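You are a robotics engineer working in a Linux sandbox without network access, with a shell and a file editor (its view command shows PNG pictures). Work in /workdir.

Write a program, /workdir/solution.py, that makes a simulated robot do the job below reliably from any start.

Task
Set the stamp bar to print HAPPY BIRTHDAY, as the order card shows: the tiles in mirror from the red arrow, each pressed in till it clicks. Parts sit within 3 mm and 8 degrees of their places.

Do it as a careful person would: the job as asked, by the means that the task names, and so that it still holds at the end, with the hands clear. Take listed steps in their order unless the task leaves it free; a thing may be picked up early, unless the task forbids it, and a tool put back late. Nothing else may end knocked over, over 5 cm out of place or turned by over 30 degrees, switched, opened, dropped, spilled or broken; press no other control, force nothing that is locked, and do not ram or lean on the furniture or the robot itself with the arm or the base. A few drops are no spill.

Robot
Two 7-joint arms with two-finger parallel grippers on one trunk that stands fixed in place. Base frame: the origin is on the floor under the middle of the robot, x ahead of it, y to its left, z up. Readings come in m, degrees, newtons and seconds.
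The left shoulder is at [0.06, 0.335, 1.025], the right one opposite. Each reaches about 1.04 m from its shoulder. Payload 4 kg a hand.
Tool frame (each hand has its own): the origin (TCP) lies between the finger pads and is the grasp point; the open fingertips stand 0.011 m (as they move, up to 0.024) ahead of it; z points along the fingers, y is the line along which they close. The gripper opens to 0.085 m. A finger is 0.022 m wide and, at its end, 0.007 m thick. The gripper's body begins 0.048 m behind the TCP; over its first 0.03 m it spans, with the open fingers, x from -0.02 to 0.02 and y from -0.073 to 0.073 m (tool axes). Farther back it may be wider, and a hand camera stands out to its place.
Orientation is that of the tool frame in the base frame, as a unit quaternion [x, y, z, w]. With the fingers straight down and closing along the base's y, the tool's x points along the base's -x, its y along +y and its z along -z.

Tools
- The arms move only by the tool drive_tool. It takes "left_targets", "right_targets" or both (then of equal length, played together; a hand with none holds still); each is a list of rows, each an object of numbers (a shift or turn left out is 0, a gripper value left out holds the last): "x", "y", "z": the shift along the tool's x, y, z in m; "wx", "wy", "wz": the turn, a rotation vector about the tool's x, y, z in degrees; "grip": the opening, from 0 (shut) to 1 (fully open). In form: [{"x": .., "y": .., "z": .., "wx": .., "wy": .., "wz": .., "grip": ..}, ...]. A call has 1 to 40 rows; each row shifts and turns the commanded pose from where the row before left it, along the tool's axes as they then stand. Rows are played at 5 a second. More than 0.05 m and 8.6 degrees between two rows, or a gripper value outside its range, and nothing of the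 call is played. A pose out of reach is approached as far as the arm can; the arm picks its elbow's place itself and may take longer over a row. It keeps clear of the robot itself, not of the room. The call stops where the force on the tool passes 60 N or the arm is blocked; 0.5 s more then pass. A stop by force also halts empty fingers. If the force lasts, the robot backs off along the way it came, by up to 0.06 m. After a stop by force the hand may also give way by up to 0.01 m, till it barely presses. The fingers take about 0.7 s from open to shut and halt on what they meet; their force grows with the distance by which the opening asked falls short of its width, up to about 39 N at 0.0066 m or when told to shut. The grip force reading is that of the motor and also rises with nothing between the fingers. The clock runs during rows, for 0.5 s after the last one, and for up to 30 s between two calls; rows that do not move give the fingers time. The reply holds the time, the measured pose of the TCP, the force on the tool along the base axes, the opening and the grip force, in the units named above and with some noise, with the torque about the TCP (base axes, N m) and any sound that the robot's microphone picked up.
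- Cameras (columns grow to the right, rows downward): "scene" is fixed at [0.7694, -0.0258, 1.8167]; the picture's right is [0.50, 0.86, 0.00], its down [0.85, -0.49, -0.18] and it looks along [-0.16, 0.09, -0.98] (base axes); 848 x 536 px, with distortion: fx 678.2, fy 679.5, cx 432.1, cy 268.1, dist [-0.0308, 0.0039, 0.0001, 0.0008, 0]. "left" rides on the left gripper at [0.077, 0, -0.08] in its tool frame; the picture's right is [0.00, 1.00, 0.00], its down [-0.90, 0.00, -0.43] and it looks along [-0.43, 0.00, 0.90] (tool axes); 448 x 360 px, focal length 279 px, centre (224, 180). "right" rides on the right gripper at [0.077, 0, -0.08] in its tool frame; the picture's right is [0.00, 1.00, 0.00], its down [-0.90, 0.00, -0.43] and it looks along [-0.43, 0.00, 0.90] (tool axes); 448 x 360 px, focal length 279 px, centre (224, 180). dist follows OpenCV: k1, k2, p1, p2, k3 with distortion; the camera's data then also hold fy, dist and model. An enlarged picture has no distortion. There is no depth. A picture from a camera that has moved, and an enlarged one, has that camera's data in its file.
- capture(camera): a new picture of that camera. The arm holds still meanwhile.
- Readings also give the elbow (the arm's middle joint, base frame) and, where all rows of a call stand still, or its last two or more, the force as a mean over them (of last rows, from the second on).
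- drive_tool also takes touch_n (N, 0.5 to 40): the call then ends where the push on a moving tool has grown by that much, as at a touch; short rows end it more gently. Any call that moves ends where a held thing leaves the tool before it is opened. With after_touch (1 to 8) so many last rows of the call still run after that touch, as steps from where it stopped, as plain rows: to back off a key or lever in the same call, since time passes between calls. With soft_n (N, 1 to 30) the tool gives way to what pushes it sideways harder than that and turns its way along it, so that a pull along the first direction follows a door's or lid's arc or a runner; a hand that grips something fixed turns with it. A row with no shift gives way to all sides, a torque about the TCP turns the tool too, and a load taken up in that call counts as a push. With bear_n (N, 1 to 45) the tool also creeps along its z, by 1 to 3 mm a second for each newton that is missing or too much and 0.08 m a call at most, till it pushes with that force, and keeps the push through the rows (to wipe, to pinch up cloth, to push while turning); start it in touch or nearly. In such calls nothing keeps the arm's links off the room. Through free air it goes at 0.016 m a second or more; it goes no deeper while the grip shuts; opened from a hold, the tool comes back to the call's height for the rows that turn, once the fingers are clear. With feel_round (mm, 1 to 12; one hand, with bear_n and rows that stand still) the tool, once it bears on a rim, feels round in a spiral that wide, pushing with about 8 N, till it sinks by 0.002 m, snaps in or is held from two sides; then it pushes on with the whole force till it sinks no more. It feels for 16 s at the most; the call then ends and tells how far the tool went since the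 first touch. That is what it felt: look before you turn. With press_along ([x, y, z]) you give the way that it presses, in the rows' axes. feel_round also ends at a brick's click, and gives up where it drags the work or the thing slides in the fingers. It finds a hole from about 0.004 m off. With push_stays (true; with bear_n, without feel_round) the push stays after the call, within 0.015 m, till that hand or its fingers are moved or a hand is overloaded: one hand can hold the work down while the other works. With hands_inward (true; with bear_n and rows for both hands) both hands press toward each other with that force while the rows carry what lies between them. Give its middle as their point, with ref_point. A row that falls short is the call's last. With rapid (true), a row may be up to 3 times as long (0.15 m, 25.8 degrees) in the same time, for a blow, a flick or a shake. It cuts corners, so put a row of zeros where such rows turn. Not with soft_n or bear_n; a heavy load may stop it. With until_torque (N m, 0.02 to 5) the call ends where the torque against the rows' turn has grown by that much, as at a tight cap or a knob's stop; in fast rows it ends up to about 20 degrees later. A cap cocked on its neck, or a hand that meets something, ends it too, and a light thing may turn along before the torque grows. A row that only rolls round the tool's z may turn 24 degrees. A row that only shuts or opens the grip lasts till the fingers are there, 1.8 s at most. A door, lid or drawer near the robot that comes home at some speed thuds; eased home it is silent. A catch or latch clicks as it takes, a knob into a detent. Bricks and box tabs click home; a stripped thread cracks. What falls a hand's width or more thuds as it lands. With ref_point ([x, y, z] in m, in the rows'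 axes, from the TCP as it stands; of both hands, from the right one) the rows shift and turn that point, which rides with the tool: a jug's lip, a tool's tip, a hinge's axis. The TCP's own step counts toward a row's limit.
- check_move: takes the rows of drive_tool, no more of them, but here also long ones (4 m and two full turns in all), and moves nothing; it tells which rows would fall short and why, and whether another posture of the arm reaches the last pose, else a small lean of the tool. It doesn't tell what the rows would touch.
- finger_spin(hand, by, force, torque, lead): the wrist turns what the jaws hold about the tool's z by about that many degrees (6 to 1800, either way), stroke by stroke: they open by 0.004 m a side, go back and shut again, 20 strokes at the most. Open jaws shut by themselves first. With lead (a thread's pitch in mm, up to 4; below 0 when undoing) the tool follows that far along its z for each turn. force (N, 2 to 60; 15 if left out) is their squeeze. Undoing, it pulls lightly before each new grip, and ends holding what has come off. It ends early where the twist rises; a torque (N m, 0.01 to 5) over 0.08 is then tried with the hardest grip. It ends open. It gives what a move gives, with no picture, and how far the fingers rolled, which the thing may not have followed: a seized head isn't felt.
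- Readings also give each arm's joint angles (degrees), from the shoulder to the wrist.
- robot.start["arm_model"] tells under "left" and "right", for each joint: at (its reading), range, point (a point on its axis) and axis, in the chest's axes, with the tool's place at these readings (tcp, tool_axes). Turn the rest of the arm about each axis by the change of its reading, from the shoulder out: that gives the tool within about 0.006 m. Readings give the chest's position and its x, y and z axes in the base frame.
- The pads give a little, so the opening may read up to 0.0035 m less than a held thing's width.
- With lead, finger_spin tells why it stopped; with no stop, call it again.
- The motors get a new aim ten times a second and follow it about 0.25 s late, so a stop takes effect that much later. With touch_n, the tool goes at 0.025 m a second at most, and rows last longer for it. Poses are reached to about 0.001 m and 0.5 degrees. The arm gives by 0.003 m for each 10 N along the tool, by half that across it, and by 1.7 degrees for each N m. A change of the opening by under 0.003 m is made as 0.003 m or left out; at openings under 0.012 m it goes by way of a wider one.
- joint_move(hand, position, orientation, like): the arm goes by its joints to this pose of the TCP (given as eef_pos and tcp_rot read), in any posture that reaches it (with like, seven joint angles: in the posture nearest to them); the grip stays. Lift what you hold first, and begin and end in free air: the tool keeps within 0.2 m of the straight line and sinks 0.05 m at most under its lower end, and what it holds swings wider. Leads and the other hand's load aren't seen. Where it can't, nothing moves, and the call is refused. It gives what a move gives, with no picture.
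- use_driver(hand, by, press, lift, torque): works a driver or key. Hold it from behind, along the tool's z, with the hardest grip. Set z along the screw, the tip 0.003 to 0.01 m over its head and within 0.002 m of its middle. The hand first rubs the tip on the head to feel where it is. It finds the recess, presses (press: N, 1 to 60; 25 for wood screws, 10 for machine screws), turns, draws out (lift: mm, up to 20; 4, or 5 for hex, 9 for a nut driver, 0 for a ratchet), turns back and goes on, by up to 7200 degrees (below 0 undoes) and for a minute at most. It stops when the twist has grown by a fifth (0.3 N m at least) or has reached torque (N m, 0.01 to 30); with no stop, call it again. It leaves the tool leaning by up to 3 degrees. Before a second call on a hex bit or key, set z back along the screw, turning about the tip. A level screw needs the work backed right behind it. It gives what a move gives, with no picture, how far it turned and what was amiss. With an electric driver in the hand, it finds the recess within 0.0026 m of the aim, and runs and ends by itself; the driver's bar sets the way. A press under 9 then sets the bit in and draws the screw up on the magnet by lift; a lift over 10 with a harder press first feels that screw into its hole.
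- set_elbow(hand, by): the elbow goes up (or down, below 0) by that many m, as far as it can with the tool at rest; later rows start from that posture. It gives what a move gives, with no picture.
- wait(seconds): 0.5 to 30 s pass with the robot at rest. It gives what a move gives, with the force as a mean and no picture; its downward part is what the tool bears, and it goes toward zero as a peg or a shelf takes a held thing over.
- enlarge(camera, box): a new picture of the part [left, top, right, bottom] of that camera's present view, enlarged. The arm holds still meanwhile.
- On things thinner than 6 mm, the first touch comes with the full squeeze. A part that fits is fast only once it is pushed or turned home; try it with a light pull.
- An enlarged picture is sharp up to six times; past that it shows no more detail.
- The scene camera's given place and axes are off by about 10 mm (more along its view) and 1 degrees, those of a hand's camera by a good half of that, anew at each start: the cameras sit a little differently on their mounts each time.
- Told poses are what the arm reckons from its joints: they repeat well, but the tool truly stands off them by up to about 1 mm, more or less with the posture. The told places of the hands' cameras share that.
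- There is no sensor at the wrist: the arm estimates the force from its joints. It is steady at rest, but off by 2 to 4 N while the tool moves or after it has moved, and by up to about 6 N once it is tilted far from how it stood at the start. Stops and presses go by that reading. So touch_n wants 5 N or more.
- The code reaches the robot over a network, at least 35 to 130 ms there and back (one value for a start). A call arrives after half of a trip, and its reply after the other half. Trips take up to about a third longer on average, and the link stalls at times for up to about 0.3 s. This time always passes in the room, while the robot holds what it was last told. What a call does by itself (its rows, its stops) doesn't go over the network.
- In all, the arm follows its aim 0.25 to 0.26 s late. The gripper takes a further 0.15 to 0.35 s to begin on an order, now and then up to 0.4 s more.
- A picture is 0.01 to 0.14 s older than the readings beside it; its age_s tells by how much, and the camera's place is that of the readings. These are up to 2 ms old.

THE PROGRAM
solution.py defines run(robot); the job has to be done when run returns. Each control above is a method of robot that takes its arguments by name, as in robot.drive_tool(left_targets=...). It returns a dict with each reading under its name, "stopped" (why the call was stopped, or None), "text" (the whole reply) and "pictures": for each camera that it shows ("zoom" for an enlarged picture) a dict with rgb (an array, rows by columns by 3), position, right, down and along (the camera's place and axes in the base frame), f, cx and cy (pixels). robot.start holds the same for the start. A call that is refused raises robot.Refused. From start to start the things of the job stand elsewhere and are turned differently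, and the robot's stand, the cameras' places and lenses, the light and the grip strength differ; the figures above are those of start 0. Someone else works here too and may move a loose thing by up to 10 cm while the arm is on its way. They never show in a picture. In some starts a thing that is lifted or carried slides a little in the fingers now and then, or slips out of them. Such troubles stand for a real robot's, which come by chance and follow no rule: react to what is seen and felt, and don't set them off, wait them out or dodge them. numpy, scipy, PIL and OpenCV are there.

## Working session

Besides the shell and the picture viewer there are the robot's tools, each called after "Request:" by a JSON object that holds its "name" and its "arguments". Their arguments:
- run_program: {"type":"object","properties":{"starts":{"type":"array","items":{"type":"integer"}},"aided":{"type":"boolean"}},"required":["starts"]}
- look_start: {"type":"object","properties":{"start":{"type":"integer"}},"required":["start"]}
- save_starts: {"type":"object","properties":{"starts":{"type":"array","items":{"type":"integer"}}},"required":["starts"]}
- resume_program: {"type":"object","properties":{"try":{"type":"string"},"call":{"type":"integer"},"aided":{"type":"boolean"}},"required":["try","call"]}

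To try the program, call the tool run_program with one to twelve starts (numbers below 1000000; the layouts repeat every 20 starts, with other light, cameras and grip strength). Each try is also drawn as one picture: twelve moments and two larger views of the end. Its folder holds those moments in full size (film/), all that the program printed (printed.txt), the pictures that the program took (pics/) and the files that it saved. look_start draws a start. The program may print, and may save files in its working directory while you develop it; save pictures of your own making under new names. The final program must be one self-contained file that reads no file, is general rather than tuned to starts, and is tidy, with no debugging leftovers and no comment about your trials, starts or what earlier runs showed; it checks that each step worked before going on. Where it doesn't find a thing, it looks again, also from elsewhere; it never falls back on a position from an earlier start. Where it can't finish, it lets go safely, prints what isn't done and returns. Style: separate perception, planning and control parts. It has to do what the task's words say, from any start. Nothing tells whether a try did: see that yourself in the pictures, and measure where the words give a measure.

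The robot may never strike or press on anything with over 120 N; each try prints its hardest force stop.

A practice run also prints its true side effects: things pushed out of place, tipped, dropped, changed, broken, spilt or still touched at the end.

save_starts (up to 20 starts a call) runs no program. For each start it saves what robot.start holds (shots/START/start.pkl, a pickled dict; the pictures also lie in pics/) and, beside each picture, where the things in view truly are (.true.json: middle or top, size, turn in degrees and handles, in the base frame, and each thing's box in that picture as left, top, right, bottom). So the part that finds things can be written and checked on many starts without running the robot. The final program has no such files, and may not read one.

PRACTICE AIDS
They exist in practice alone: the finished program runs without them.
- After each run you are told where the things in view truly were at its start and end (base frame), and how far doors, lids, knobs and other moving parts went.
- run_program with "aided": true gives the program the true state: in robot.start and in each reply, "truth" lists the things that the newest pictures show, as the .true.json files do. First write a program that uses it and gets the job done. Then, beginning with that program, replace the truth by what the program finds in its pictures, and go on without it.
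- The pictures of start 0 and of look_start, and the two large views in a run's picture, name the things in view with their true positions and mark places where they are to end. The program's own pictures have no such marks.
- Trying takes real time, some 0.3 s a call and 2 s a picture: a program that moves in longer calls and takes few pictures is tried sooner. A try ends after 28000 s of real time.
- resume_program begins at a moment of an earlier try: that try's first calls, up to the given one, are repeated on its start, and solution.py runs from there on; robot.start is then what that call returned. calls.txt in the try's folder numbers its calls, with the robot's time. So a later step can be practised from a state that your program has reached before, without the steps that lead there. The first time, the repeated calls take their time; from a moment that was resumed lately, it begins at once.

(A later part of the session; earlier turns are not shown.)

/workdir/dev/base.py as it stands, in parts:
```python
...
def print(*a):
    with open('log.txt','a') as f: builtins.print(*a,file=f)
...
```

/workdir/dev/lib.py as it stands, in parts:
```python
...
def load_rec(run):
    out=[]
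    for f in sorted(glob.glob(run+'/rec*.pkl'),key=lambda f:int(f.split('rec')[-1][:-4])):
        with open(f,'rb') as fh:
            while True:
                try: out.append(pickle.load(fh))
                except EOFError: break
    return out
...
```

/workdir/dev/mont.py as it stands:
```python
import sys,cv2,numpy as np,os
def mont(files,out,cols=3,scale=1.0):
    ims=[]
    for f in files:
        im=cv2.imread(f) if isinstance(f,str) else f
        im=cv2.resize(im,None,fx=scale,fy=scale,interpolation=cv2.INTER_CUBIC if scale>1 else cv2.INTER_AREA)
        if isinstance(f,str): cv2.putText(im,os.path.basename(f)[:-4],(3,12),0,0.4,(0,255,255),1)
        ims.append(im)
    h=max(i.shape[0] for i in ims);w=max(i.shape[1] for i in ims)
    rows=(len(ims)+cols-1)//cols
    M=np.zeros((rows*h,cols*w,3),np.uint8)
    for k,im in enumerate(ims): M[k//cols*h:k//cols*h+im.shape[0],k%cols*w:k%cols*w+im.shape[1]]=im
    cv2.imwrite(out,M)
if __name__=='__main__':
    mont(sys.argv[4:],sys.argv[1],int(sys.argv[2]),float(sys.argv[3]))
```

```bash
cd /workdir; cat src/41_setter.py; cat dev/rec.py dev/x4.py
```

```text
# =============================================================================
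# The job: setting the tiles
# =============================================================================

OVER_SLOT = 0.024                              # from here a tile's foot clears the tiles already set
THROUGH_MOUTH = 4.2 * MM                       # a tile that is lower than this over its seat has entered the slot
PROUD = 1.2 * MM                               # one that is higher than this has not clicked
AIMS = np.array([0.0, -1.2, 1.2, 0.0, -2.4, 2.4]) * MM      # along the bar, for one try after another
TRIES_PER_SLOT, ROUNDS = 7, 4


class Setter:
    """Takes each tile to its slot and presses it home."""

    def __init__(self, robot):
        self.table = Table()
        self.arms = Arms(robot, self.table)
        self.scout = Scout(self.arms, self.table)
        self.tile = self.held = None           # the tile in the busy hand, and how it is held
        self.barred = []                       # (side, tool pose) where a hand has failed
        self.stops = {}                        # by slot, where its tile has been set down on the way
        self.lost_at = []                      # places where a tile went missing and has not turned up

    # ---- the whole line

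    def set_line(self):
        self.scout.survey()
        for round_ in range(ROUNDS):
            for slot in range(len(TEXT)):
                self.fill(slot, looks=18 if round_ == 0 else 36)
            self.attempt("reading the line over", self.check_line)
            self.table.phantoms.clear()
            if not self.missing():
                return

    def missing(self):
        return [slot for slot in range(len(TEXT)) if slot not in self.table.filled]

    def fill(self, slot, looks):
        """Works on one slot until it is filled or there is nothing more to try; looks limits a search."""
        for _ in range(TRIES_PER_SLOT):
            name = f"slot {slot + 1} ({TEXT[slot]})"
            if slot in self.table.filled or self.attempt(name, self.advance, slot, looks) is False:
                return

    def attempt(self, name, step, *arguments):
        """The result of a step; if it fails, None, once things are in order again."""
        try:
            return step(*arguments)
        except Exception as trouble:
            print(f"{name}: {trouble}")
            if step != self.recover:
                self.attempt("putting things in order", self.recover, getattr(trouble, "place", None))
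        return None

    def check_line(self):
        """Reads the set line over; a slot whose tile is missing or stands proud is to be done again."""
        for slot, height in self.scout.proofread().items():
            if height is None or height > PROUD:
                print(f"slot {slot + 1} ({TEXT[slot]}) does not look right")
                self.table.filled.discard(slot)
                self.table.note_tile(Tile(self.table.seat(slot), TEXT[slot], 1.2))

    def advance(self, slot, looks):
        """Brings a tile for the slot one step on; False if there is none to go for."""
        table, letter = self.table, TEXT[slot]
        if self.held is not None:
            raise Trouble("a tile is still in hand")

        def candidates():
            return [tile for tile in table.tiles if tile.letter == letter] or table.doubtful_tiles()

        if not candidates() and not self.scout.search(candidates, self.lost_at[::-1], looks + 4 * len(self.lost_at)):
            return False
        tiles = candidates()
        plans = ((plan, tile) for tile in tiles if (plan := self.plan(tile, slot)))
        plan, tile = min(plans if tiles[0].letter == letter else itertools.islice(plans, 1), default=(None, None),
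                         key=lambda entry: entry[0].cost - 100.0 * table.sits_in(entry[1], slot))
        if plan is None:
            return False
        with self.barring(plan.side, tile.pose @ plan.grasp.tool):
            tile = self.scout.examine(self.arms.use(plan.side), tile, plan.grasp)
        if table.sits_in(tile, slot):
            self.press_home(self.arms.busy, tile, slot)
        elif tile.letter in (letter, None) and (plan := self.plan(tile, slot, stay=1.5)):
            with self.barring(plan.side, tile.pose @ plan.grasp.tool):
                self.pick_up(self.arms.use(plan.side), tile, plan.grasp)
            self.deliver(self.arms.busy, plan.goal, slot if tile.letter else None)
        return True

    def plan(self, tile, slot, stay=0.4):
        """stay is what it is worth to go on with the hand that is busy."""
        planner = self.planner(tile, slot if tile.letter == TEXT[slot] else None)
        return planner.plan({hand.side: (hand.pose, stay * (hand is not self.arms.busy)) for hand in self.arms.hands})

    def planner(self, tile, slot):
        return Planner(self.table, tile, slot, self.barred, self.stops.get(slot, [])[-4:])

    @contextlib.contextmanager
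    def barring(self, side, tool):
        """If the step fails, later plans keep away from that pose."""
        try:
            yield
        except Trouble:
            self.barred.append((side, tool))
            raise

    # ---- taking a tile

    def pick_up(self, hand, tile, grasp):
        tool = tile.pose @ grasp.tool
        distance, angle = gap_between(hand.pose, backed(tool, READY))
        if distance > 0.02 or angle > 15.0:
            self.arms.travel(hand, backed(tool, READY), grasp.opening, then=[tool])
            view = hand.zoom_on(tile.middle, 0.085)
            seen = settle_tile([view], tile.pose, tile.letter, slack=(0.5 * MM,) * 3 + (0.01,) * 3)
            if seen is None or np.linalg.norm(seen.middle - tile.middle) > 4 * MM:
                self.table.forget(tile)
                raise Trouble("the tile is not where it was", tile.middle)
            tile.pose, tool = seen.pose, shifted(tool, seen.middle - tile.middle)
        hand.move(backed(tool, 0.6 * READY), opening=grasp.opening)
        touched = hand.feel_toward(tool, 10.0)
        self.table.forget(tile)
        arrived = gap_between(hand.pose, tool)[0] < (3 * MM if touched else 5 * MM)
        if arrived:
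            hand.grip(0.0)
        least = grasp.width - 2.5 * MM if grasp.square else TILE_BODY[1, 0]
        if not arrived or not least < hand.opening < grasp.width + 2.5 * MM:
            what = f"shut to {hand.opening / MM:.1f} mm" if arrived else "met something on their way down"
            hand.let_go(max(grasp.opening, hand.opening + 4 * MM * arrived))
            raise Trouble(f"the fingers {what}", tile.middle)
        tool = inverse(tile.pose) @ hand.pose
        self.tile, self.held = tile, replace(grasp, tool=centred(tool) if grasp.square else tool)
        hand.follow(list(approach(hand.pose)[3:]))
        self.check_hold(hand)

    def check_hold(self, hand):
        if hand.opening < TILE_BODY[1, 0]:
            raise Trouble("the tile has left the fingers")

    def look_in_hand(self, hand):
        """Corrects how the tile is held by a look at it; tells whether it has slid much."""
        self.check_hold(hand)
        if not self.held.square:
            return False
        view = hand.zoom_on(carry(hand.pose @ inverse(self.held.tool), TILE_MIDDLE), 0.06)
        seen = grasp_seen(view, hand.pose, self.held.tool, self.tile.letter)
        if seen is None:
            return False
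        distance, angle = gap_between(inverse(seen), inverse(self.held.tool))
        self.held = replace(self.held, tool=seen)
        return distance > 1.5 * MM or angle > 5.0

    def look_at_slot(self, hand, slot, confirm):
        view = hand.zoom_on(carry(self.table.seat(slot), -SEATED_Z * Z) + 0.02 * hand.pose[:3, 0], 0.13)
        view.hide_tile(hand.pose @ inverse(self.held.tool))
        return self.scout.follow_bar(view, confirm)

    # ---- putting it in its place

    def deliver(self, hand, goal, slot):
        """Takes the held tile to the goal, or to the best one that is left if that will not do."""
        bar_is_sure = False
        for _ in range(7):
            if goal is None:
                plan = self.planner(self.tile, slot).plan_held(hand.side, self.held)
                if plan is None:
                    break
                goal = plan.goal
            if self.hover_over(hand, goal):
                if goal.slot is None:
                    if self.put_down(hand, goal):
                        self.stops.setdefault(slot, []).append(goal.pose[:3, 3])
                        return
                elif not self.look_at_slot(hand, goal.slot, confirm=not bar_is_sure):
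                    self.scout.find_bar_again(hand, self.held)
                    bar_is_sure = True
                elif self.seat(hand, goal):
                    return
            goal = None
        raise Trouble("there is no place for the tile in hand")

    def hover_over(self, hand, goal):
        """Carries the tile to just over the goal; tells whether it got there, held as before."""
        tool = goal.place(self.table) @ self.held.tool
        try:
            self.arms.travel(hand, hovering(tool, goal.slot is not None), held=self.held, then=[tool])
        except Trouble:
            self.check_hold(hand)
            self.barred.append((hand.side, tool))
            return False
        return not self.look_in_hand(hand)

    def seat(self, hand, goal):
        """Works the tile into its slot, presses it and lets go; False if it has slid in the fingers first."""
        table, slot, heard = self.table, goal.slot, hand.clicks
        for aim in AIMS:
            hand.move(shifted(goal.place(table) @ self.held.tool, OVER_SLOT * Z))
            if self.look_in_hand(hand):
                return False
            self.look_at_slot(hand, slot, confirm=False)
            tool = shifted(goal.place(table) @ self.held.tool, aim * table.bar[:3, 0])
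            hand.follow(wriggle(tool), touch_n=13.0)
            self.check_hold(hand)
            if hand.clicks == heard and hand.pose[2, 3] - tool[2, 3] < THROUGH_MOUTH:
                hand.press()
            if hand.clicks > heard or hand.pose[2, 3] - tool[2, 3] < 3.0 * MM:
                break
            hand.follow([shifted(hand.pose, 0.016 * Z)])
        else:
            self.barred.append((hand.side, tool))
            raise Trouble("the tile does not go into its slot")
        tile = self.release(hand)
        if hand.clicks > heard:
            table.filled.add(slot)
            self.scout.follow_bar(hand.zoom_on(tile.middle + 0.015 * hand.pose[:3, 0], 0.10))
        else:
            table.note_tile(tile)
        return True

    def put_down(self, hand, goal):
        """Lets go of the tile once it is felt to stand on the table; tells whether it did."""
        tool = goal.pose @ self.held.tool
        hand.move(shifted(tool, 0.01 * Z))
        touched = hand.feel_toward(shifted(tool, -8 * MM * Z), 6.0)
        self.check_hold(hand)
        if not touched or hand.pose[2, 3] - tool[2, 3] > 6 * MM:
            self.table.bad_spots.append(goal.pose[:3, 3])
            hand.follow([shifted(hand.pose, HOVER * Z)])
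            return False
        self.table.note_tile(self.release(hand))
        return True

    def release(self, hand):
        """Lets go of the held tile and backs off; returns the tile as it was left."""
        tile = Tile(hand.pose @ inverse(self.held.tool), self.tile.letter, self.tile.quality, checked=True)
        opening, self.tile, self.held = self.held.opening, None, None
        hand.let_go(opening)
        return tile

    def press_home(self, hand, tile, slot):
        """Presses a tile that stands in its slot with the shut fingers."""
        table, obstacles = self.table, Obstacles(self.table, without=tile, with_bar=False)
        tools = [table.seat(slot) @ pose_of((FINGERTIP + 4 * MM) * Z, fingers_down(yaw)) for yaw in range(0, 360, 90)]
        tool = min(tools, key=lambda tool: effort(hand.side, tool) + gap_between(tool, hand.pose)[1] / 300.0
                   + crowding(hand.side, [tool], 0.0, obstacles))
        self.arms.travel(hand, backed(tool, 0.015), opening=0.0, then=[tool])
        hand.feel_toward(backed(tool, -5 * MM), 6.0)
        clicked = hand.press()
        hand.move(backed(tool, 0.02), opening=0.0)
        hand.grip(0.04)
        height = height_in_slot(hand.zoom_on(tile.middle, 0.085), table.seat(slot), TEXT[slot])
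        if not clicked and (height is None or height > 1.5 * PROUD):
            raise Trouble("the tile does not click")
        table.forget(tile)
        table.filled.add(slot)

    # ---- when something has gone wrong

    def recover(self, place):
        """Leaves the hand empty and finds out how things lie now."""
        hand = self.arms.busy
        if self.held is not None:
            place = self.empty_hand(hand)
        if place is not None:
            count = len(self.table.tiles)
            if not self.scout.search(lambda: len(self.table.tiles) > count, [place], 2):
                self.lost_at.append(place)

    def empty_hand(self, hand):
        """Sets the held tile down; returns where to look for it if it may not be where it was meant to go."""
        if hand.opening > TILE_BODY[1, 0]:
            try:
                return self.deliver(hand, None, None)
            except Trouble as trouble:
                print(f"setting the tile aside: {trouble}")
        if hand.opening > TILE_BODY[1, 0]:
            hand.feel_toward(shifted(hand.pose, (self.table.z + 0.02 - hand.pose[2, 3]) * Z), 6.0)
        return self.release(hand).middle

    def stand_clear(self):
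        if self.held is not None:
            self.empty_hand(self.arms.busy)
        self.arms.rest()


def run(robot):
    setter = Setter(robot)
    for step in (setter.set_line, setter.stand_clear):
        try:
            step()
        except Exception as trouble:
            print(f"Gave up: {trouble}")
    missing = ", ".join(f"{TEXT[slot]} in slot {slot + 1}" for slot in setter.missing())
    print(f"Not done: {missing}" if missing else "The bar is set: every tile has been pressed home.")
# ---- dev recorder
import pickle, time, builtins, traceback
_T=[0.0]
def log(*a):
    with open('log.txt','a') as f: builtins.print(f'[{_T[0]:.0f}]',*a,file=f)
np.set_printoptions(precision=4,suppress=True,linewidth=170)
class _Late(BaseException): pass
class Rec:
    def __init__(s,robot):
        s._r=robot; s.start=robot.start; s.Refused=robot.Refused; s.n=0; s.truth=robot.start.get('truth')
        s._save('start',{},robot.start)
    def _save(s,name,kw,r):
        r=dict(r); r['pictures']={k:{**v,'rgb':cv2.imencode('.png',np.asarray(v['rgb']))[1]} for k,v in (r.get('pictures') or {}).items() if k!='scene'}
        with open(f'rec{s.n//150}.pkl','ab') as f: pickle.dump((name,kw,r),f)
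    def __getattr__(s,name):
        def call(**kw):
            r=getattr(s._r,name)(**kw); s.n+=1; s._save(name,kw,r); _T[0]=r.get('t',_T[0])
            if time.time()-_t0>4200: raise _Late()
            if name=='drive_tool':
                extra=[l[:150] for l in r['text'].split('\n') if not l.startswith(('left_','right_','chest','t:','truth','left joints','right joints'))]
                extra=[l.split(':')[0]+' touch' if 'changed by as much' in l else l for l in extra]
                if extra: log('  #',s.n,kw.get('touch_n',''),extra)
            if name=='check_move' and 'fall short' in r['text']: log('  #',s.n,r['text'][:200])
            return r
        return call
# ---- dev tracing
def _yaw(p): return round(float(np.degrees(np.arctan2(p[1,0],p[0,0]))))
def _t(t): return f'{t.letter}:{t.quality:.2f}{t.middle.round(3)}y{_yaw(t.pose)}t{t.tilt:.0f}' if t else None
def _g(g):
    p=inverse(g.tool); return f'{(p[:3,3]*1000).round(1)} p{np.degrees(np.arctan2(p[0,2],-p[2,2])):.0f} w{g.width*1000:.0f}'
def _wrap(cls,name,before=None,after=None):
    f=getattr(cls,name) if cls else globals()[name]
    def g(*a,**k):
        if before: before(*a,**k)
        c=time.process_time(); r=f(*a,**k)
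        if after: after(r,time.process_time()-c,*a,**k)
        return r
    setattr(cls,name,g) if cls else globals().__setitem__(name,g)
_R=[None]; _t0=time.time()
def _dump(s,name):
    T=s.table; pickle.dump(dict(bar=T.bar,z=T.z,cloud=T.cloud,filled=set(T.filled),tiles=[(x.pose,x.letter,x.quality) for x in T.tiles],cams=[(h.camera.mount,h.camera.cast) for h in s.arms.hands],n=_R[0].n),open(name,'wb'))
def _surveyed(r,c,s):
    _dump(s,'state.pkl'); log('SURVEY call',_R[0].n,'real',round(time.time()-_t0),'cpu',round(c),'bar',s.table.bar[:3,3],_yaw(s.table.bar),len(s.table.tiles),' '.join(map(_t,s.table.tiles)))
    for h in s.arms.hands: log(' mount',(h.camera.mount[:3,3]*1000).round(1),np.degrees(rotation_vector(h.camera.mount[:3,:3])).round(2),h.camera.cast)
_wrap(Scout,'survey',after=_surveyed)
_wrap(Scout,'calibrate',after=lambda r,c,s,h,*v:log(' calibrated',h.name,s.table.bar[:3,3],np.degrees(s.table.bar[:2,2]).round(2)))
_wrap(Setter,'advance',before=lambda s,slot,looks:log('ADVANCE',slot,TEXT[slot],'call',_R[0].n))
_wrap(Setter,'plan',after=lambda p,c,s,t,slot,**k:log(' plan',_t(t),p and f'side {p.side:.0f} cost {p.cost:.1f} {"slot" if p.goal.slot is not None else "PARK "+str(p.goal.pose[:2,3].round(3))} {_g(p.grasp) if p.grasp.square else "ROUGH"} tilt {tilt_of(t.pose@p.grasp.tool):.0f}/{tilt_of(p.goal.place(s.table)@p.grasp.tool):.0f}',f'cpu {c:.1f}'))
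_wrap(Scout,'examine',after=lambda r,c,*a:log(' examined',_t(r),'call',_R[0].n))
_wrap(Setter,'pick_up',after=lambda r,c,s,h,*a:log(' picked',_g(s.held),h.opening))
_wrap(None,'grasp_seen',after=lambda r,c,*a:log('  in hand',_R[0].n,'NOT SEEN' if r is None else _g(Grasp(r,0))))
_B=[None]
_wrap(Scout,'follow_bar',before=lambda s,*a,**k:_B.__setitem__(0,s.table.bar),after=lambda r,c,s,*a,**k:log('  bar',_R[0].n,((inverse(_B[0])@s.table.bar)[:3,3]*1000).round(1) if r else 'NOT SEEN'))
_S=[None]
def _height(h): 
    s=_S[0]
    return s.held and min(((inverse(s.table.seat(k))@h.pose@inverse(s.held.tool))[:3,3]*1000 for k in range(14)),key=np.linalg.norm).round(1)
_wrap(Hand,'follow',after=lambda r,c,h,path,*a,**k:k.get('touch_n',0)>=13 and log('  wriggle' if k['touch_n']==13 else '  press',_R[0].n,_height(h),'clicks',h.clicks))
_wrap(Setter,'put_down',after=lambda r,c,s,h,g:log(' put down',_t(s.table.tiles[-1]) if r else 'NOT DONE'))
_wrap(Hand,'untangle',after=lambda r,c,h:log(' UNTANGLE',_R[0].n))
_wrap(Setter,'press_home',before=lambda *a:log(' PRESS HOME'))
_wrap(Scout,'find_bar_again',before=lambda *a:log(' FIND BAR AGAIN'))
_wrap(Scout,'look_over',after=lambda r,c,s,place,yaws,*a:log(' looked over',np.round(place,3),yaws,'call',_R[0].n,''.join(t.letter or '?' for t in s.table.tiles)))
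_wrap(Scout,'proofread',after=lambda r,c,s:log('PROOF',_R[0].n,{k:v if v is None else round(float(v)*1000,1) for k,v in r.items()}))
_wrap(Setter,'__init__',after=lambda r,c,s,robot:_S.__setitem__(0,s))
_wrap(Setter,'recover',before=lambda s,place:_dump(s,f'state{_R[0].n}.pkl'))
def print(*a):
    import sys
    e=sys.exc_info()[1]
    if e is not None and not isinstance(e,Trouble): log('EXC',traceback.format_exc())
    log('PRINT',*a,'call',_R[0].n); builtins.print(*a)
_run=run
def run(robot):
    _R[0]=Rec(robot)
    try: _run(_R[0])
    except _Late: log('PRINT TOO LONG'); builtins.print('dev: too long')
    except Exception: log(traceback.format_exc()); raise
    finally: log('END real',round(time.time()-_t0),'cpu',round(time.process_time()))
```

```bash
cd /workdir; ls runs/016_start15 | head -50; cat dev/lib.py; cat dev/harvest.py; sed -n 1,200p runs/016_start15/log.txt | cut -c1-200
```

```text
calls.txt
film
film.png
log.txt
pics
printed.txt
rec0.pkl
rec1.pkl
rec2.pkl
rec3.pkl
rec4.pkl
rec5.pkl
rec6.pkl
rec7.pkl
solution.py
state.pkl
state1013.pkl
state222.pkl
state282.pkl
state324.pkl
state386.pkl
state440.pkl
state679.pkl
state733.pkl
state797.pkl
state956.pkl
import glob,sys,pickle,time,os
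sys.path.insert(0,'/workdir/dev')
from mont import mont
for f in sorted(glob.glob('/workdir/src/*.py')): exec(compile(open(f).read(),f,'exec'))
np.set_printoptions(precision=4,suppress=True,linewidth=170)
def load_survey(path):
    d=pickle.load(open(path,'rb')); cams={h:Camera() for h in HANDS}; V=[]
    for w in d['views']:
        w['rgb']=cv2.imdecode(w['png'],1); v=View(w,cams[w['hand']]); v.tag=w['tag']; v.hand=w['hand']; v.truth=w.get('truth'); V.append(v)
    for h in HANDS: cams[h].learn_cast([v for v in V if v.hand==h and v.tag=='ref'])
    return d,cams,V
def draw(view,items,scale=1):
    im=cv2.resize(np.ascontiguousarray(view.rgb[...,::-1]),None,fx=scale,fy=scale)
    for model,pose,txt in items:
        e=model(carry(inverse(pose),view.eye)).moved(pose)
        for p,k in zip((view.project(e.points)+.5)*scale-.5,e.kind):
            if abs(p).max()<5000: cv2.circle(im,tuple(np.round(p*16).astype(int)),10,[(0,255,0),(0,255,255),(255,100,0)][k],-1,cv2.LINE_AA,4)
        if txt: cv2.putText(im,txt,tuple(int(x) for x in np.clip(view.project(pose[:3,3])*scale+[-50,-60],14,[300*scale,350*scale])),0,.6,(255,255,0),2)
    return im
def yaw_of(p): return np.degrees(np.arctan2(p[1,0],p[0,0]))
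def load_rec(run):
    out=[]
    for f in sorted(glob.glob(run+'/rec*.pkl'),key=lambda f:int(f.split('rec')[-1][:-4])):
        with open(f,'rb') as fh:
            while True:
                try: out.append(pickle.load(fh))
                except EOFError: break
    return out
def decoded(r):
    r=dict(r); r['pictures']={k:{**v,'rgb':cv2.imdecode(v['rgb'],1)} for k,v in r['pictures'].items()}; return r
class Done(BaseException): pass
class Replay:
    class Refused(Exception): pass
    def __init__(s,run,stop=10**9): s.rec=load_rec(run); s.start=decoded(s.rec[0][2]); s.n=0; s.stop=stop
    def __getattr__(s,name):
        def call(**kw):
            if s.n+1>=min(len(s.rec),s.stop+1): raise Done('end')
            if s.rec[s.n+1][0]!=name: raise Done(f'diverged at {s.n+1}: {name} vs {s.rec[s.n+1][0]}')
            s.n+=1; return decoded(s.rec[s.n][2])
        return call
def views_of(run,cams=None):
    """{call number: View}; fresh cameras unless given"""
    cams=cams or {h:Camera() for h in HANDS}; V={}
    for n,(name,kw,r) in enumerate(load_rec(run)):
        if name=='enlarge':
            v=View(decoded(r)['pictures']['zoom'],cams[kw['camera']]); v.hand=kw['camera']; v.n=n; v.truth=r.get('truth'); v.wide=v.f<300; V[n]=v
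    return cams,V
def map_of(T,lo=(.44,-.42),hi=(.88,.58),px=1700,zmax=.03,marks=()):
    im=np.zeros((int((hi[0]-lo[0])*px),int((hi[1]-lo[1])*px),3),np.uint8)
    uv=lambda p:(int((hi[1]-p[1])*px),int((hi[0]-p[0])*px))
    P=T.cloud[T.cloud[:,2]>T.z+.004]; P=P[np.argsort(P[:,2])]
    col=cv2.applyColorMap(np.clip((P[:,2]-T.z)/zmax*255,0,255).astype(np.uint8)[:,None],cv2.COLORMAP_JET)[:,0]
    for p,c in zip(P,col): cv2.circle(im,uv(p),1,tuple(int(x) for x in c),-1)
    for t in T.tiles+T.set_tiles():
        cv2.polylines(im,[cv2.convexHull(np.array([uv(p) for p in carry(t.pose,TILE_CORNERS)]))],True,(255,255,255),1); cv2.putText(im,t.letter or '?',tuple(np.array(uv(t.middle))+[-5,5]),0,.5,(255,255,255),1)
    cv2.polylines(im,[cv2.convexHull(np.array([uv(p) for p in carry(T.bar,corners(BAR_BOX))]))],True,(255,255,255),1)
    for m in marks: cv2.circle(im,uv(m),6,(255,0,255),1)
    return im
def inhand_cases():
    for f in sorted(glob.glob('/workdir/dev/inhand_*.pkl')):
        for d in pickle.load(open(f,'rb')):
            d['view']=View({**d['pic'],'rgb':cv2.imdecode(d['pic']['rgb'],1)},Camera(d['mount'],d['cast'])); d['view'].blockers=d['blockers']; d['tag']=d['run'][-6:]+f":{d['n']}"; yield d
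def gtxt(tool):
    p=inverse(tool); return f'{(p[:3,3]*1000).round(1)} p{np.degrees(np.arctan2(p[0,2],-p[2,2])):.1f}'
"""harvest.py run...: replay a run with its own solution.py and keep the arguments of some perception calls"""
import sys,pickle,numpy as np,cv2
from lib import Replay,Done
for run in sys.argv[1:]:
    src=open(run+'/solution.py').read().split('# ---- dev recorder')[0]
    G={'__name__':'__main__','print':lambda *a:None}; exec(compile(src,'s','exec'),G)
    R=Replay(run); out=[]; f=G['grasp_seen']
    def g(view,tool,expected,letter,*a):
        r=f(view,tool,expected,letter,*a)
        out.append(dict(run=run,n=R.n,pic=R.rec[R.n][2]['pictures']['zoom'],mount=view.camera.mount,cast=view.camera.cast,blockers=list(view.blockers),tool=tool,expected=expected,letter=letter,result=r)); return r
    G['grasp_seen']=g
    try: G['run'](R)
    except Done as e: print(run,e)
    pickle.dump(out,open('/workdir/dev/inhand_'+run.split('/')[-1]+'.pkl','wb')); print(run,len(out),R.n)
[88]   # 70 6.0 ['stopped in row 1 (left hand) touch']
[89]  calibrated left [0.5088 0.0795 0.7792] [-0.02  0.17]
[123]   # 89 6.0 ['stopped in row 1 (right hand) touch']
[124]  calibrated right [0.509  0.08   0.7775] [-0.01 -0.06]
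[156] SURVEY call 129 real 235 cpu 52 bar [0.509  0.08   0.7775] -88 18 A:1.17[0.592 0.432 0.767]y1t1 A:1.19[0.498 0.519 0.771]y178t1 E:1.17[0.45  0.364 0.776]y-90t4 I:1.17[0.445 0.5   0.771]y-25t1 L:
[156]  mount [-4.1  3.4  2.9] [-0.37  0.15  0.72] [-0.0406  0.0537]
[156]  mount [ -3.7   0.8 -18.5] [0.39 0.11 0.48] [ 0.0541 -0.0262]
[156] ADVANCE 0 H call 129
[156]  plan H:1.16[0.361 0.232 0.772]y-69t8 side -1 cost 0.6 slot [ 0.   0.  14.5] p0 w27 tilt 8/0 cpu 0.3
[156]  plan H:1.17[0.358 0.157 0.77 ]y-82t1 side 1 cost 0.5 slot [ 0.   0.  14.5] p0 w27 tilt 1/0 cpu 0.1
[163]  examined H:1.15[0.359 0.157 0.771]y-82t1 call 135
[163]  plan H:1.15[0.359 0.157 0.771]y-82t1 side 1 cost 0.1 slot [ 0.   0.  14.5] p0 w27 tilt 1/0 cpu 0.1
[168]  picked [ 0.6 -0.  15. ] p0 w27 0.0267
[170]   in hand 142 [ 0.6  0.  15.1] p0 w0
[170]   bar 143 [ 0.6 -0.3  0.1]
[171]   in hand 145 [ 0.6  0.  15.1] p0 w0
[171]   bar 146 [-0.8 -0.1  0.1]
[176]   wriggle 147 [0.1 0.  2.3] clicks 0
[178]   # 148 40.0 ['heard: snap']
[178]   press 148 [0.4 0.  0.7] clicks 1
[180]   bar 151 [0.  0.1 0. ]
[180] ADVANCE 1 A call 151
[180]  plan A:1.17[0.592 0.432 0.767]y1t1 side 1 cost 15.8 slot [-7.1  0.  21.6] p-30 w27 tilt 29/30 cpu 6.7
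[180]  plan A:1.19[0.498 0.519 0.771]y178t1 side 1 cost 1.4 slot [-3.6  0.  15. ] p-10 w27 tilt 9/10 cpu 0.1
[193]  examined A:1.16[0.498 0.519 0.771]y178t1 call 157
[193]  plan A:1.16[0.498 0.519 0.771]y178t1 side 1 cost 1.3 slot [-3.6  0.  15. ] p-10 w27 tilt 9/10 cpu 0.0
[198]  picked [-3.5 -0.  14.5] p-10 w27 0.0267
[202]   in hand 164 [-3.5  0.  14.5] p-10 w0
[202]   bar 165 [1.3 0.2 0.2]
[203]   in hand 167 [-3.4  0.  14.5] p-10 w0
[203]   bar 168 [-0.2 -0.5  0.1]
[208]   wriggle 169 [-0.2  0.1  2.1] clicks 1
[210]   # 170 40.0 ['heard: snap']
[210]   press 170 [-0.3 -0.   0.8] clicks 2
[212]   bar 173 [0.1 0.1 0.1]
[212] ADVANCE 2 P call 173
[212]  plan P:1.18[ 0.416 -0.341  0.772]y-132t0 side -1 cost 0.8 slot [-2.5  0.  14.5] p0 w27 tilt 0/0 cpu 0.1
[212]  plan P:1.18[ 0.467 -0.339  0.774]y-97t1 side -1 cost 1.4 slot [-2.5  0.  14.5] p0 w27 tilt 1/0 cpu 0.1
[221]  examined P:1.15[ 0.414 -0.341  0.769]y-132t0 call 181
[221]  plan P:1.15[ 0.414 -0.341  0.769]y-132t0 side -1 cost 0.4 slot [-2.5  0.  14.5] p0 w27 tilt 0/0 cpu 0.1
[226]  picked [-2.8 -0.  14.6] p0 w27 0.0267
[229]   in hand 188 [-1.8  0.1  9.5] p-1 w0
[231]   in hand 191 [-1.7  0.2  9.4] p-1 w0
[231]   bar 192 [-1.   0.5 -0.1]
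[232]   in hand 194 [-1.7  0.3  9.4] p-1 w0
[232]   bar 195 [-0.1 -0.1 -0.1]
[236]   wriggle 196 [-1.1  0.8  7.8] clicks 0
[238]   in hand 199 [-1.7  0.3  9.4] p-1 w0
[238]   bar 200 [ 0.3  0.1 -0.1]
[242]   wriggle 201 [-2.4  0.1  9.4] clicks 0
[244]   in hand 204 [-1.7  0.3  9.4] p-1 w0
[244]   bar 205 [-0.2  0.1 -0. ]
[248]   wriggle 206 [-1.   0.5  7.5] clicks 0
[250]   in hand 209 [-1.7  0.3  9.4] p-1 w0
[250]   bar 210 [ 0.4 -0.3 -0. ]
[254]   wriggle 211 [-0.7  0.   7.7] clicks 0
[256]   in hand 214 [-1.7  0.3  9.4] p-1 w0
[256]   bar 215 [ 0.3  0.  -0. ]
[260]   wriggle 216 [-2.8  0.3 10.1] clicks 0
[262]   in hand 219 [-1.8  0.3  9.4] p-1 w0
[262]   bar 220 [ 0.   0.1 -0. ]
[264]   # 221 13.0 ['stopped in row 5 (right hand) touch']
[264]   wriggle 221 [ 0.3  0.5 17.4] clicks 0
[265] PRINT slot 3 (P): the tile does not go into its slot call 222
[267]   in hand 225 [-1.8  0.2  9.4] p-1 w0
[270]   # 227 6.0 ['stopped in row 1 (right hand) touch']
[271]  put down NOT DONE
[274]   in hand 231 [-1.8  0.2  9.3] p-1 w0
[276]   # 233 6.0 ['stopped in row 1 (right hand) touch']
[279]  put down P:1.15[ 0.573 -0.132  0.774]y-180t0
[279] ADVANCE 2 P call 235
[279]  plan P:1.18[ 0.467 -0.339  0.774]y-97t1 side -1 cost 1.2 slot [ 2.5  0.  14.5] p0 w27 tilt 1/0 cpu 0.1
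[279]  plan P:1.15[ 0.573 -0.132  0.774]y-180t0 side 1 cost 1.3 slot [ 2.5  0.  14.5] p0 w27 tilt 0/0 cpu 0.1
[286]  examined P:1.10[ 0.463 -0.341  0.769]y-97t1 call 241
[286]  plan P:1.10[ 0.463 -0.341  0.769]y-97t1 side -1 cost 0.7 slot [ 2.5  0.  14.5] p0 w27 tilt 1/0 cpu 0.1
[291]  picked [ 1.9 -0.  14.3] p0 w27 0.0267
[294]   in hand 248 [ 3.3  0.1 10. ] p0 w0
[296]   in hand 251 [ 3.3  0.1 10. ] p0 w0
[296]   bar 252 [-0.8 -0.7  0. ]
[297]   in hand 254 [ 3.4  0.1 10. ] p0 w0
[297]   bar 255 [0.  0.2 0. ]
[301]   wriggle 256 [ 1.6 -0.3  8. ] clicks 0
[303]   in hand 259 [ 3.4  0.1 10. ] p0 w0
[303]   bar 260 [ 0.  -0.7  0. ]
[307]   wriggle 261 [0.9 0.4 7. ] clicks 0
[309]   in hand 264 [ 3.4  0.1 10. ] p0 w0
[309]   bar 265 [-0.3  0.1  0. ]
[313]   wriggle 266 [ 2.3 -0.2  8.2] clicks 0
[315]   in hand 269 [3.4 0.1 9.9] p1 w0
[315]   bar 270 [ 1.  -0.3  0. ]
[319]   wriggle 271 [1.8 0.4 7.7] clicks 0
[321]   in hand 274 [3.4 0.1 9.9] p1 w0
[321]   bar 275 [ 0.   0.2 -0. ]
[325]   wriggle 276 [ 0.5 -0.4  8.3] clicks 0
[327]   in hand 279 [3.5 0.2 9.8] p1 w0
[327]   bar 280 [-0.  0. -0.]
[331]   wriggle 281 [ 2.5 -0.2  8.6] clicks 0
[332] PRINT slot 3 (P): the tile does not go into its slot call 282
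[336]   in hand 285 [3.5 0.2 9.8] p1 w0
[338]   # 287 6.0 ['stopped in row 1 (right hand) touch']
[341]  put down P:1.10[0.572 0.012 0.774]y0t0
[341] ADVANCE 2 P call 289
[341]  plan P:1.15[ 0.573 -0.132  0.774]y-180t0 side 1 cost 1.3 slot [ 2.5  0.  14.5] p0 w27 tilt 0/0 cpu 0.1
[341]  plan P:1.10[0.572 0.012 0.774]y0t0 side 1 cost 0.9 slot [ 2.5  0.  14.5] p0 w27 tilt 0/0 cpu 0.1
[350]  examined P:1.11[0.572 0.012 0.771]y0t1 call 297
[350]  plan P:1.11[0.572 0.012 0.771]y0t1 side 1 cost 0.3 slot [ 2.5  0.  14.5] p0 w27 tilt 1/0 cpu 0.1
[355]  picked [ 2.3 -0.  14. ] p-0 w27 0.0267
[359]   in hand 304 [ 2.  -0.  13.8] p-0 w0
[359]   bar 305 [3.  0.1 0.2]
[360]   in hand 307 [ 2.  -0.  13.8] p0 w0
[360]   bar 308 [0.2 0.1 0.1]
[364]   wriggle 309 [0.3 0.3 2.6] clicks 2
[367]   # 310 40.0 ['heard: snap']
[367]   press 310 [0.3 0.2 1.2] clicks 3
[369]   bar 313 [-0.3 -0.1  0.1]
[369] ADVANCE 3 P call 313
[369]  plan P:1.15[ 0.573 -0.132  0.774]y-180t0 side 1 cost 0.8 slot [ 2.5  0.  14.5] p0 w27 tilt 0/0 cpu 0.1
[374]  examined P:1.16[ 0.572 -0.133  0.771]y-180t1 call 319
[374]  plan P:1.16[ 0.572 -0.133  0.771]y-180t1 side 1 cost 0.5 slot [ 2.5  0.  14.5] p0 w27 tilt 1/0 cpu 0.1
[381] PRINT slot 4 (P): the fingers shut to 0.0 mm call 324
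[393]  looked over [ 0.572 -0.133  0.771] (180, 160, 200) call 336 AEILHM*DTBRVYYP
[393] ADVANCE 3 P call 336
[393]  plan P:1.17[ 0.609 -0.204  0.769]y-179t1 side -1 cost 5.1 slot [ 2.   0.  15.4] p-20 w27 tilt 19/20 cpu 0.5
[401]  examined P:1.12[ 0.611 -0.204  0.77 ]y-179t0 call 342
[401]  plan P:1.12[ 0.611 -0.204  0.77 ]y-179t0 side -1 cost 4.7 slot [ 2.   0.  15.4] p-20 w27 tilt 20/20 cpu 0.5
[406]  picked [ 2.2  0.  15.2] p-20 w27 0.0267
[415]   in hand 349 [ 2.2  0.2 15.1] p-20 w0
[415]   bar 350 [-1.9 -0.1  0.1]
[416]   in hand 352 [ 3.8  0.2 12.5] p-21 w0
[418]   in hand 355 [ 3.9  0.2 12.4] p-21 w0
[418]   bar 356 [-0.2  0.1  0. ]
[420]   in hand 358 [ 3.9  0.2 12.4] p-21 w0
[420]   bar 359 [ 0.3 -0.2  0. ]
[424]   wriggle 360 [ 3.4 -0.2  6.5] clicks 0
[425]   # 361  ['heard: pop']
[426]   in hand 363 [ 4.   0.2 12.3] p-21 w0
[426]   bar 364 [0.5 0.  0. ]
[430]   wriggle 365 [ 3.2 -0.1  5.4] clicks 0
[432]   in hand 368 [ 4.   0.2 12.3] p-21 w0
[432]   bar 369 [ 0.6 -0.2 -0.1]
[436]   wriggle 370 [4.  0.1 7.2] clicks 0
[438]   in hand 373 [ 4.   0.2 12.2] p-21 w0
[438]   bar 374 [0.1 0.1 0. ]
[442]   wriggle 375 [ 3.8 -0.7  6.9] clicks 0
[445]   in hand 378 [ 4.   0.2 12.2] p-21 w0
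[445]   bar 379 [ 0.6 -0.2  0. ]
[450]   wriggle 380 [ 2.2 -0.5  6.2] clicks 0
[452]   in hand 383 [ 4.1  0.2 12.1] p-21 w0
[452]   bar 384 [-0.   0.2  0. ]
[454]   # 385 13.0 ['stopped in row 5 (right hand) touch']
[454]   wriggle 385 [ 3.7  0.6 14.3] clicks 0
[454] PRINT slot 4 (P): the tile does not go into its slot call 386
[458]   in hand 389 [ 4.1  0.2 12.1] p-21 w0
[460]   # 391 6.0 ['stopped in row 1 (right hand) touch']
[463]  put down P:1.12[ 0.429 -0.337  0.772]y-60t0
[463] ADVANCE 3 P call 393
[463]  plan P:1.12[ 0.429 -0.337  0.772]y-60t0 side -1 cost 0.7 slot [-2.5  0.  14.5] p0 w27 tilt 0/0 cpu 0.1
[470]  examined P:1.16[ 0.43  -0.337  0.769]y-60t3 call 399
[470]  plan P:1.16[ 0.43  -0.337  0.769]y-60t3 side -1 cost 0.4 slot [-2.5  0.  14.5] p0 w27 tilt 3/0 cpu 0.1
[476]  picked [-3.   0.  13.8] p-0 w27 0.0267
[478]   in hand 406 [-2.2  0.1  9.5] p-3 w0
[480]   in hand 409 [-2.3  0.1  9.5] p-3 w0
[480]   bar 410 [ 1.6  0.5 -0. ]
[482]   in hand 412 [-2.3  0.1  9.5] p-3 w0
[482]   bar 413 [ 0.1 -0.1 -0.1]
[486]   wriggle 414 [-1.1  0.5  6.8] clicks 0
[488]   in hand 417 [-2.2  0.2  9.4] p-3 w0
[488]   bar 418 [ 0.   0.1 -0.1]
[492]   wriggle 419 [-1.7  0.1  8.3] clicks 0
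[494]   in hand 422 [-2.2  0.2  9.4] p-3 w0
[494]   bar 423 [-0.1 -0.  -0. ]
[498]   wriggle 424 [-0.8  0.3  6.4] clicks 0
[500]   in hand 427 [-2.2  0.2  9.4] p-3 w0
[500]   bar 428 [-0.1  0.1 -0.1]
[504]   wriggle 429 [-0.9  0.3  7.7] clicks 0
[506]   in hand 432 [-2.2  0.2  9.4] p-3 w0
[506]   bar 433 [ 0.1  0.2 -0. ]
[510]   wriggle 434 [-5.1  0.3 10.8] clicks 0
[511]   in hand 437 [-2.2  0.2  9.4] p-3 w0
[511]   bar 438 [ 0.1 -0.2  0. ]
[515]   wriggle 439 [-0.2  0.1  8.7] clicks 0
[516] PRINT slot 4 (P): the tile does not go into its slot call 440
[519]   in hand 443 [-2.2  0.2  9.4] p-3 w0
[522]   # 445 6.0 ['stopped in row 1 (right hand) touch']
[523]  put down NOT DONE
[527]   in hand 449 [-2.2  0.2  9.4] p-3 w0
[530]   # 451 6.0 ['stopped in row 1 (right hand) touch']
[531]  put down NOT DONE
[532]   in hand 455 [-2.2  0.2  9.4] p-3 w0
[535]   # 457 6.0 ['stopped in row 1 (right hand) touch']
[536]  put down NOT DONE
[538]   in hand 461 [-2.2  0.2  9.4] p-3 w0
[541]   # 463 6.0 ['stopped in row 1 (right hand) touch']
[542]  put down NOT DONE
[546]   in hand 467 [-2.2  0.1  9.4] p-3 w0
[549]   # 469 6.0 ['stopped in row 1 (right hand) touch']
[551]  put down P:1.16[0.453 0.036 0.774]y180t0
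[551] ADVANCE 3 P call 471
[551]  plan P:1.16[0.453 0.036 0.774]y180t0 side 1 cost 1.0 slot [ 2.5  0.  14.5] p0 w27 tilt 0/0 cpu 0.1
[562]  examined P:1.13[0.453 0.036 0.771]y180t1 call 479
```

```bash
cd /workdir; grep -h "mount\|calibrated" runs/016_*/log.txt runs/011_*/log.txt runs/010_*/log.txt | cut -c1-120; grep -h PROOF runs/016_*/log.txt | cut -c1-220
```

```text
[96]  calibrated left [ 0.4866 -0.1175  0.7791] [-0.01 -0.02]
[118]  calibrated right [ 0.4858 -0.1175  0.7807] [ 0.01 -0.13]
[166]  mount [-1.5  3.6  8.5] [ 0.13  0.02 -0.83] [-0.0214  0.0896]
[166]  mount [ 5.8 -0.5 -1.2] [-0.1   0.22 -0.78] [0.     0.0172]
[90]  calibrated left [ 0.6731 -0.037   0.7784] [ 0.01 -0.  ]
[112]  calibrated right [ 0.6742 -0.0371  0.78  ] [-0.01 -0.11]
[148]  mount [ 1.2  1.2 -3. ] [ 0.15 -0.03 -0.14] [0.0214 0.0253]
[148]  mount [-5.7  4.6 -2.9] [-0.23 -0.34 -0.03] [-0.0155 -0.0937]
[88]  calibrated left [0.6215 0.0889 0.7798] [-0.03  0.13]
[110]  calibrated right [0.6204 0.0881 0.7798] [ 0.   -0.01]
[147]  mount [-1.9 -2.9 -0.5] [-0.04 -0.1  -0.27] [0.0306 0.0292]
[147]  mount [ 0.6 -2.  -9.7] [-0.58 -0.15  0.34] [ 0.0668 -0.1129]
[91]  calibrated left [ 0.6216 -0.0379  0.7791] [-0.01  0.08]
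[114]  calibrated right [ 0.6213 -0.0378  0.7801] [-0.03 -0.06]
[152]  mount [-3.1  0.3  2.1] [ 0.97 -0.21  0.05] [-0.0058  0.0541]
[152]  mount [3.2 5.1 2.7] [-0.05  0.06  0.02] [ 0.0243 -0.0461]
[89]  calibrated left [0.5088 0.0795 0.7792] [-0.02  0.17]
[124]  calibrated right [0.509  0.08   0.7775] [-0.01 -0.06]
[156]  mount [-4.1  3.4  2.9] [-0.37  0.15  0.72] [-0.0406  0.0537]
[156]  mount [ -3.7   0.8 -18.5] [0.39 0.11 0.48] [ 0.0541 -0.0262]
[92]  calibrated left [0.4852 0.0461 0.7795] [-0.02  0.2 ]
[117]  calibrated right [0.4845 0.046  0.7801] [ 0.02 -0.17]
[156]  mount [-4.  -6.7  4.4] [-0.03  0.12  0.64] [-0.0066  0.0568]
[156]  mount [  1.6  -7.7 -13.3] [-0.36 -0.58 -0.28] [ 0.0093 -0.0905]
[88]  calibrated left [0.6112 0.0419 0.7799] [-0.07  0.41]
[82]  calibrated left [0.539  0.0185 0.7792] [ 0.03 -0.37]
[104]  calibrated right [0.5492 0.0298 0.7809] [-0.02 -0.23]
[132]  mount [2.9 3.  3.3] [-0.73  0.12  0.06] [-0.0118  0.0501]
[132]  mount [-3.4 -1.   2.4] [-0.19 -0.17 -0.38] [ 0.0569 -0.031 ]
[75]  calibrated left [0.5739 0.0633 0.7806] [ 0.03 -0.04]
[97]  calibrated right [0.5739 0.0625 0.7823] [ 0.09 -0.19]
[128]  mount [ 3.2  2.1 14.7] [-0.28  0.01 -0.44] [-0.0192  0.0183]
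[128]  mount [ 0.9 -0.2 -4.9] [ 0.09 -0.05 -0.98] [-0.0333 -0.0822]
[84]  calibrated left [ 0.4341 -0.0706  0.7808] [0.36 0.37]
[110]  calibrated right [ 0.435  -0.0706  0.7823] [0.28 0.28]
[143]  mount [-3.8  4.7  0. ] [-0.09  0.1  -0.25] [-0.0345  0.0343]
[143]  mount [ 0.5 -1.3  8.2] [-0.09 -0.24  0.05] [ 0.0149 -0.0117]
[80]  calibrated left [0.4895 0.0118 0.7788] [-0.01  0.08]
[102]  calibrated right [0.4899 0.0116 0.7799] [ 0.01 -0.14]
[130]  mount [ 4.5 -2.9 12.1] [0.05 0.08 0.06] [-0.0225  0.0509]
[130]  mount [ 0.7 -2.3 -4.3] [-0.07 -0.58 -0.44] [ 0.0201 -0.0449]
[82]  calibrated left [ 0.4638 -0.0362  0.7786] [-0.01  0.1 ]
[108]  calibrated right [ 0.4641 -0.0364  0.7803] [ 0.04 -0.03]
[150]  mount [ 0.4 -2.  -1.7] [ 0.16 -0.26  0.07] [-0.0633  0.0732]
[150]  mount [-2.9  2.2 13.3] [ 0.2  -0.37  0.05] [0.0041 0.0044]
[74]  calibrated left [0.6693 0.0838 0.7788] [ 0.   -0.01]
[98]  calibrated right [0.6691 0.0838 0.7803] [-0.01 -0.2 ]
[127]  mount [-1.2 -1.5  0.1] [0.72 0.27 0.21] [-0.0153  0.0568]
[127]  mount [ 1.6 -1.9 -0.1] [ 0.12  0.71 -0.14] [-0.0185 -0.0786]
[68]  calibrated left [0.6504 0.0802 0.7789] [-0.    0.05]
[90]  calibrated right [0.6508 0.0799 0.7805] [ 0.01 -0.21]
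[120]  mount [-0.2  4.   1.4] [ 0.16  0.38 -0.14] [-0.0499  0.0707]
[120]  mount [2.3 4.2 5.4] [-0.39  0.01  0.16] [ 0.0133 -0.0877]
[77]  calibrated left [0.5343 0.0494 0.7804] [ 0.17 -0.19]
[112]  calibrated right [0.5349 0.0501 0.7814] [ 0.18 -0.24]
[145]  mount [ 1.6 -0.2  6.3] [ 0.38  0.45 -0.17] [0.     0.0715]
[145]  mount [ 0.5  1.8 -1.1] [ 0.77 -0.09 -0.55] [ 0.     -0.0513]
[73]  calibrated left [0.574  0.0633 0.7804] [ 0.03 -0.02]
[96]  calibrated right [0.5741 0.0626 0.7821] [ 0.06 -0.13]
[127]  mount [ 3.2  2.3 14.7] [-0.18 -0.   -0.41] [-0.019  0.018]
[127]  mount [ 0.8  0.  -5. ] [ 0.15 -0.05 -0.96] [-0.0336 -0.0822]
[83]  calibrated left [ 0.5629 -0.0716  0.7791] [0.02 0.15]
[104]  calibrated right [ 0.5633 -0.0728  0.7806] [-0.   -0.07]
[140]  mount [ 1.1  4.8 -0.9] [ 0.15 -0.01 -0.04] [0.0131 0.0339]
[140]  mount [-0.7  2.5 12.1] [0.3  0.69 0.77] [ 0.0189 -0.0595]
[636] PROOF 530 {0: 0.4, 1: 0.4, 2: -0.4, 3: 0.1, 4: -0.6, 5: -0.6, 6: -0.1, 7: 0.3, 8: 0.1, 9: -0.3, 10: -0.5, 11: -0.0, 12: -0.3, 13: -0.2}
[641] PROOF 546 {0: 0.0, 1: 0.1, 2: 0.2, 3: 0.1, 4: -0.9, 5: -0.6, 6: -0.0, 7: 0.2, 8: 0.2, 9: 0.1, 10: -0.6, 11: 0.0, 12: -0.3, 13: -0.1}
[636] PROOF 513 {0: 0.1, 1: -0.0, 2: -0.1, 3: -0.1, 4: -1.7, 5: -0.7, 6: -0.1, 7: 0.1, 8: -0.0, 9: 0.2, 10: 0.2, 11: 0.5, 12: -0.4, 13: -0.6}
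[669] PROOF 536 {0: -0.0, 1: -0.1, 2: -0.2, 3: -0.1, 4: -1.3, 5: -0.4, 6: -0.2, 7: 0.0, 8: 0.1, 9: 0.2, 10: 0.2, 11: 0.1, 12: -0.4, 13: -0.4}
[1292] PROOF 1057 {0: 0.0, 1: -0.0, 2: 0.9, 3: -0.9, 4: -0.9, 5: -0.5, 6: 0.0, 7: 0.1, 8: 0.1, 9: 0.7, 10: -0.7, 11: 0.1, 12: -0.3, 13: -0.2}
[850] PROOF 755 {0: 0.1, 1: -0.0, 2: -0.0, 3: -0.0, 4: -0.2, 6: -0.1, 7: 0.1, 8: 0.1, 9: 0.2, 10: 0.1, 11: -0.1, 12: -0.5, 13: -0.5}
[1017] PROOF 926 {0: 0.2, 1: 0.0, 2: -0.4, 3: -0.1, 4: -0.7, 5: -0.7, 6: -0.1, 7: 0.0, 8: -0.2, 9: -0.7, 10: -0.8, 11: 0.0, 12: -0.4, 13: -0.3}
```

```bash
cd /workdir; cat > dev/t.py <<'EOF'
from lib import *
R=load_rec('/workdir/runs/016_start15')
for n in range(55,130):
    name,kw,r=R[n]
    if name in('enlarge',): print(n,name,kw['camera'],np.round(kw['box']),np.round(r['pictures']['zoom']['position'],3))
t=R[0][2]['truth']
print(t[0]); print(t[1])
EOF
cd dev; python t.py | head -50
```

```text
55 enlarge left [  0.   0. 448. 360.] [0.546 0.4   1.208]
56 enlarge right [  0.   0. 448. 360.] [ 0.547 -0.401  1.208]
60 enlarge left [  0.   0. 448. 360.] [0.509 0.151 1.032]
63 enlarge left [  0.   0. 448. 360.] [0.524 0.004 1.011]
66 enlarge left [  0.   0. 448. 360.] [0.506 0.216 1.024]
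69 enlarge left [  0.   0. 448. 360.] [0.503 0.252 0.908]
76 enlarge right [  0.   0. 448. 360.] [0.501 0.155 1.023]
79 enlarge right [  0.   0. 448. 360.] [0.512 0.15  1.006]
82 enlarge right [  0.   0. 448. 360.] [0.512 0.012 1.024]
85 enlarge right [  0.   0. 448. 360.] [0.399 0.02  1.052]
88 enlarge right [  0.   0. 448. 360.] [0.502 0.142 0.908]
94 enlarge left [161. 136. 241. 201.] [0.547 0.4   1.208]
95 enlarge left [108. 198. 190. 264.] [0.546 0.4   1.208]
96 enlarge left [213. 231. 295. 297.] [0.547 0.4   1.208]
97 enlarge left [119. 235. 202. 301.] [0.547 0.4   1.208]
98 enlarge left [248. 276. 332. 343.] [0.547 0.4   1.208]
99 enlarge left [304. 292. 388. 359.] [0.546 0.4   1.208]
100 enlarge right [107.   2. 181.  62.] [ 0.547 -0.4    1.203]
101 enlarge right [ 0. 16. 75. 76.] [ 0.547 -0.4    1.202]
102 enlarge right [  0. 159.  78. 221.] [ 0.547 -0.4    1.203]
103 enlarge right [136. 187. 215. 250.] [ 0.547 -0.4    1.203]
104 enlarge right [  0. 192.  79. 255.] [ 0.547 -0.4    1.203]
105 enlarge right [154. 225. 234. 289.] [ 0.547 -0.4    1.203]
106 enlarge right [153. 255. 234. 320.] [ 0.547 -0.4    1.203]
107 enlarge right [144. 293. 225. 359.] [ 0.547 -0.4    1.203]
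109 enlarge right [114.  47. 191. 109.] [ 0.734 -0.401  1.204]
110 enlarge right [100.  85. 178. 148.] [ 0.734 -0.401  1.204]
111 enlarge right [136. 285. 214. 347.] [ 0.734 -0.401  1.204]
113 enlarge left [111.  47. 193. 113.] [0.736 0.158 1.205]
114 enlarge left [129.  54. 211. 119.] [0.736 0.159 1.205]
115 enlarge left [133.  72. 214. 137.] [0.736 0.159 1.205]
116 enlarge left [158. 107. 239. 172.] [0.736 0.159 1.205]
117 enlarge left [175. 175. 256. 240.] [0.736 0.159 1.205]
118 enlarge right [  0. 178.  77. 240.] [ 0.735 -0.16   1.204]
119 enlarge right [115. 247. 192. 309.] [ 0.735 -0.16   1.204]
120 enlarge right [142. 285. 219. 347.] [ 0.735 -0.16   1.204]
121 enlarge right [306. 298. 384. 360.] [ 0.735 -0.16   1.204]
123 enlarge left [173.  18. 252.  81.] [0.547 0.16  1.208]
124 enlarge left [158. 252. 240. 318.] [0.547 0.16  1.208]
125 enlarge left [290. 274. 373. 341.] [0.547 0.16  1.208]
126 enlarge left [190. 292. 274. 359.] [0.547 0.16  1.208]
127 enlarge right [249. 235. 327. 297.] [ 0.548 -0.162  1.208]
128 enlarge right [134. 295. 214. 359.] [ 0.548 -0.162  1.208]
{'name': 'stamp bar', 'centre': [0.509, 0.079, 0.769], 'size': [0.345, 0.046, 0.019], 'yaw': -88.0, 'tilt': 0, 'foot_top_z': [0.76, 0.779]}
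{'name': 'stamp tile', 'centre': [0.358, 0.157, 0.771], 'size': [0.02, 0.027, 0.022], 'yaw': -83.0, 'tilt': 0, 'foot_top_z': [0.76, 0.782]}
```

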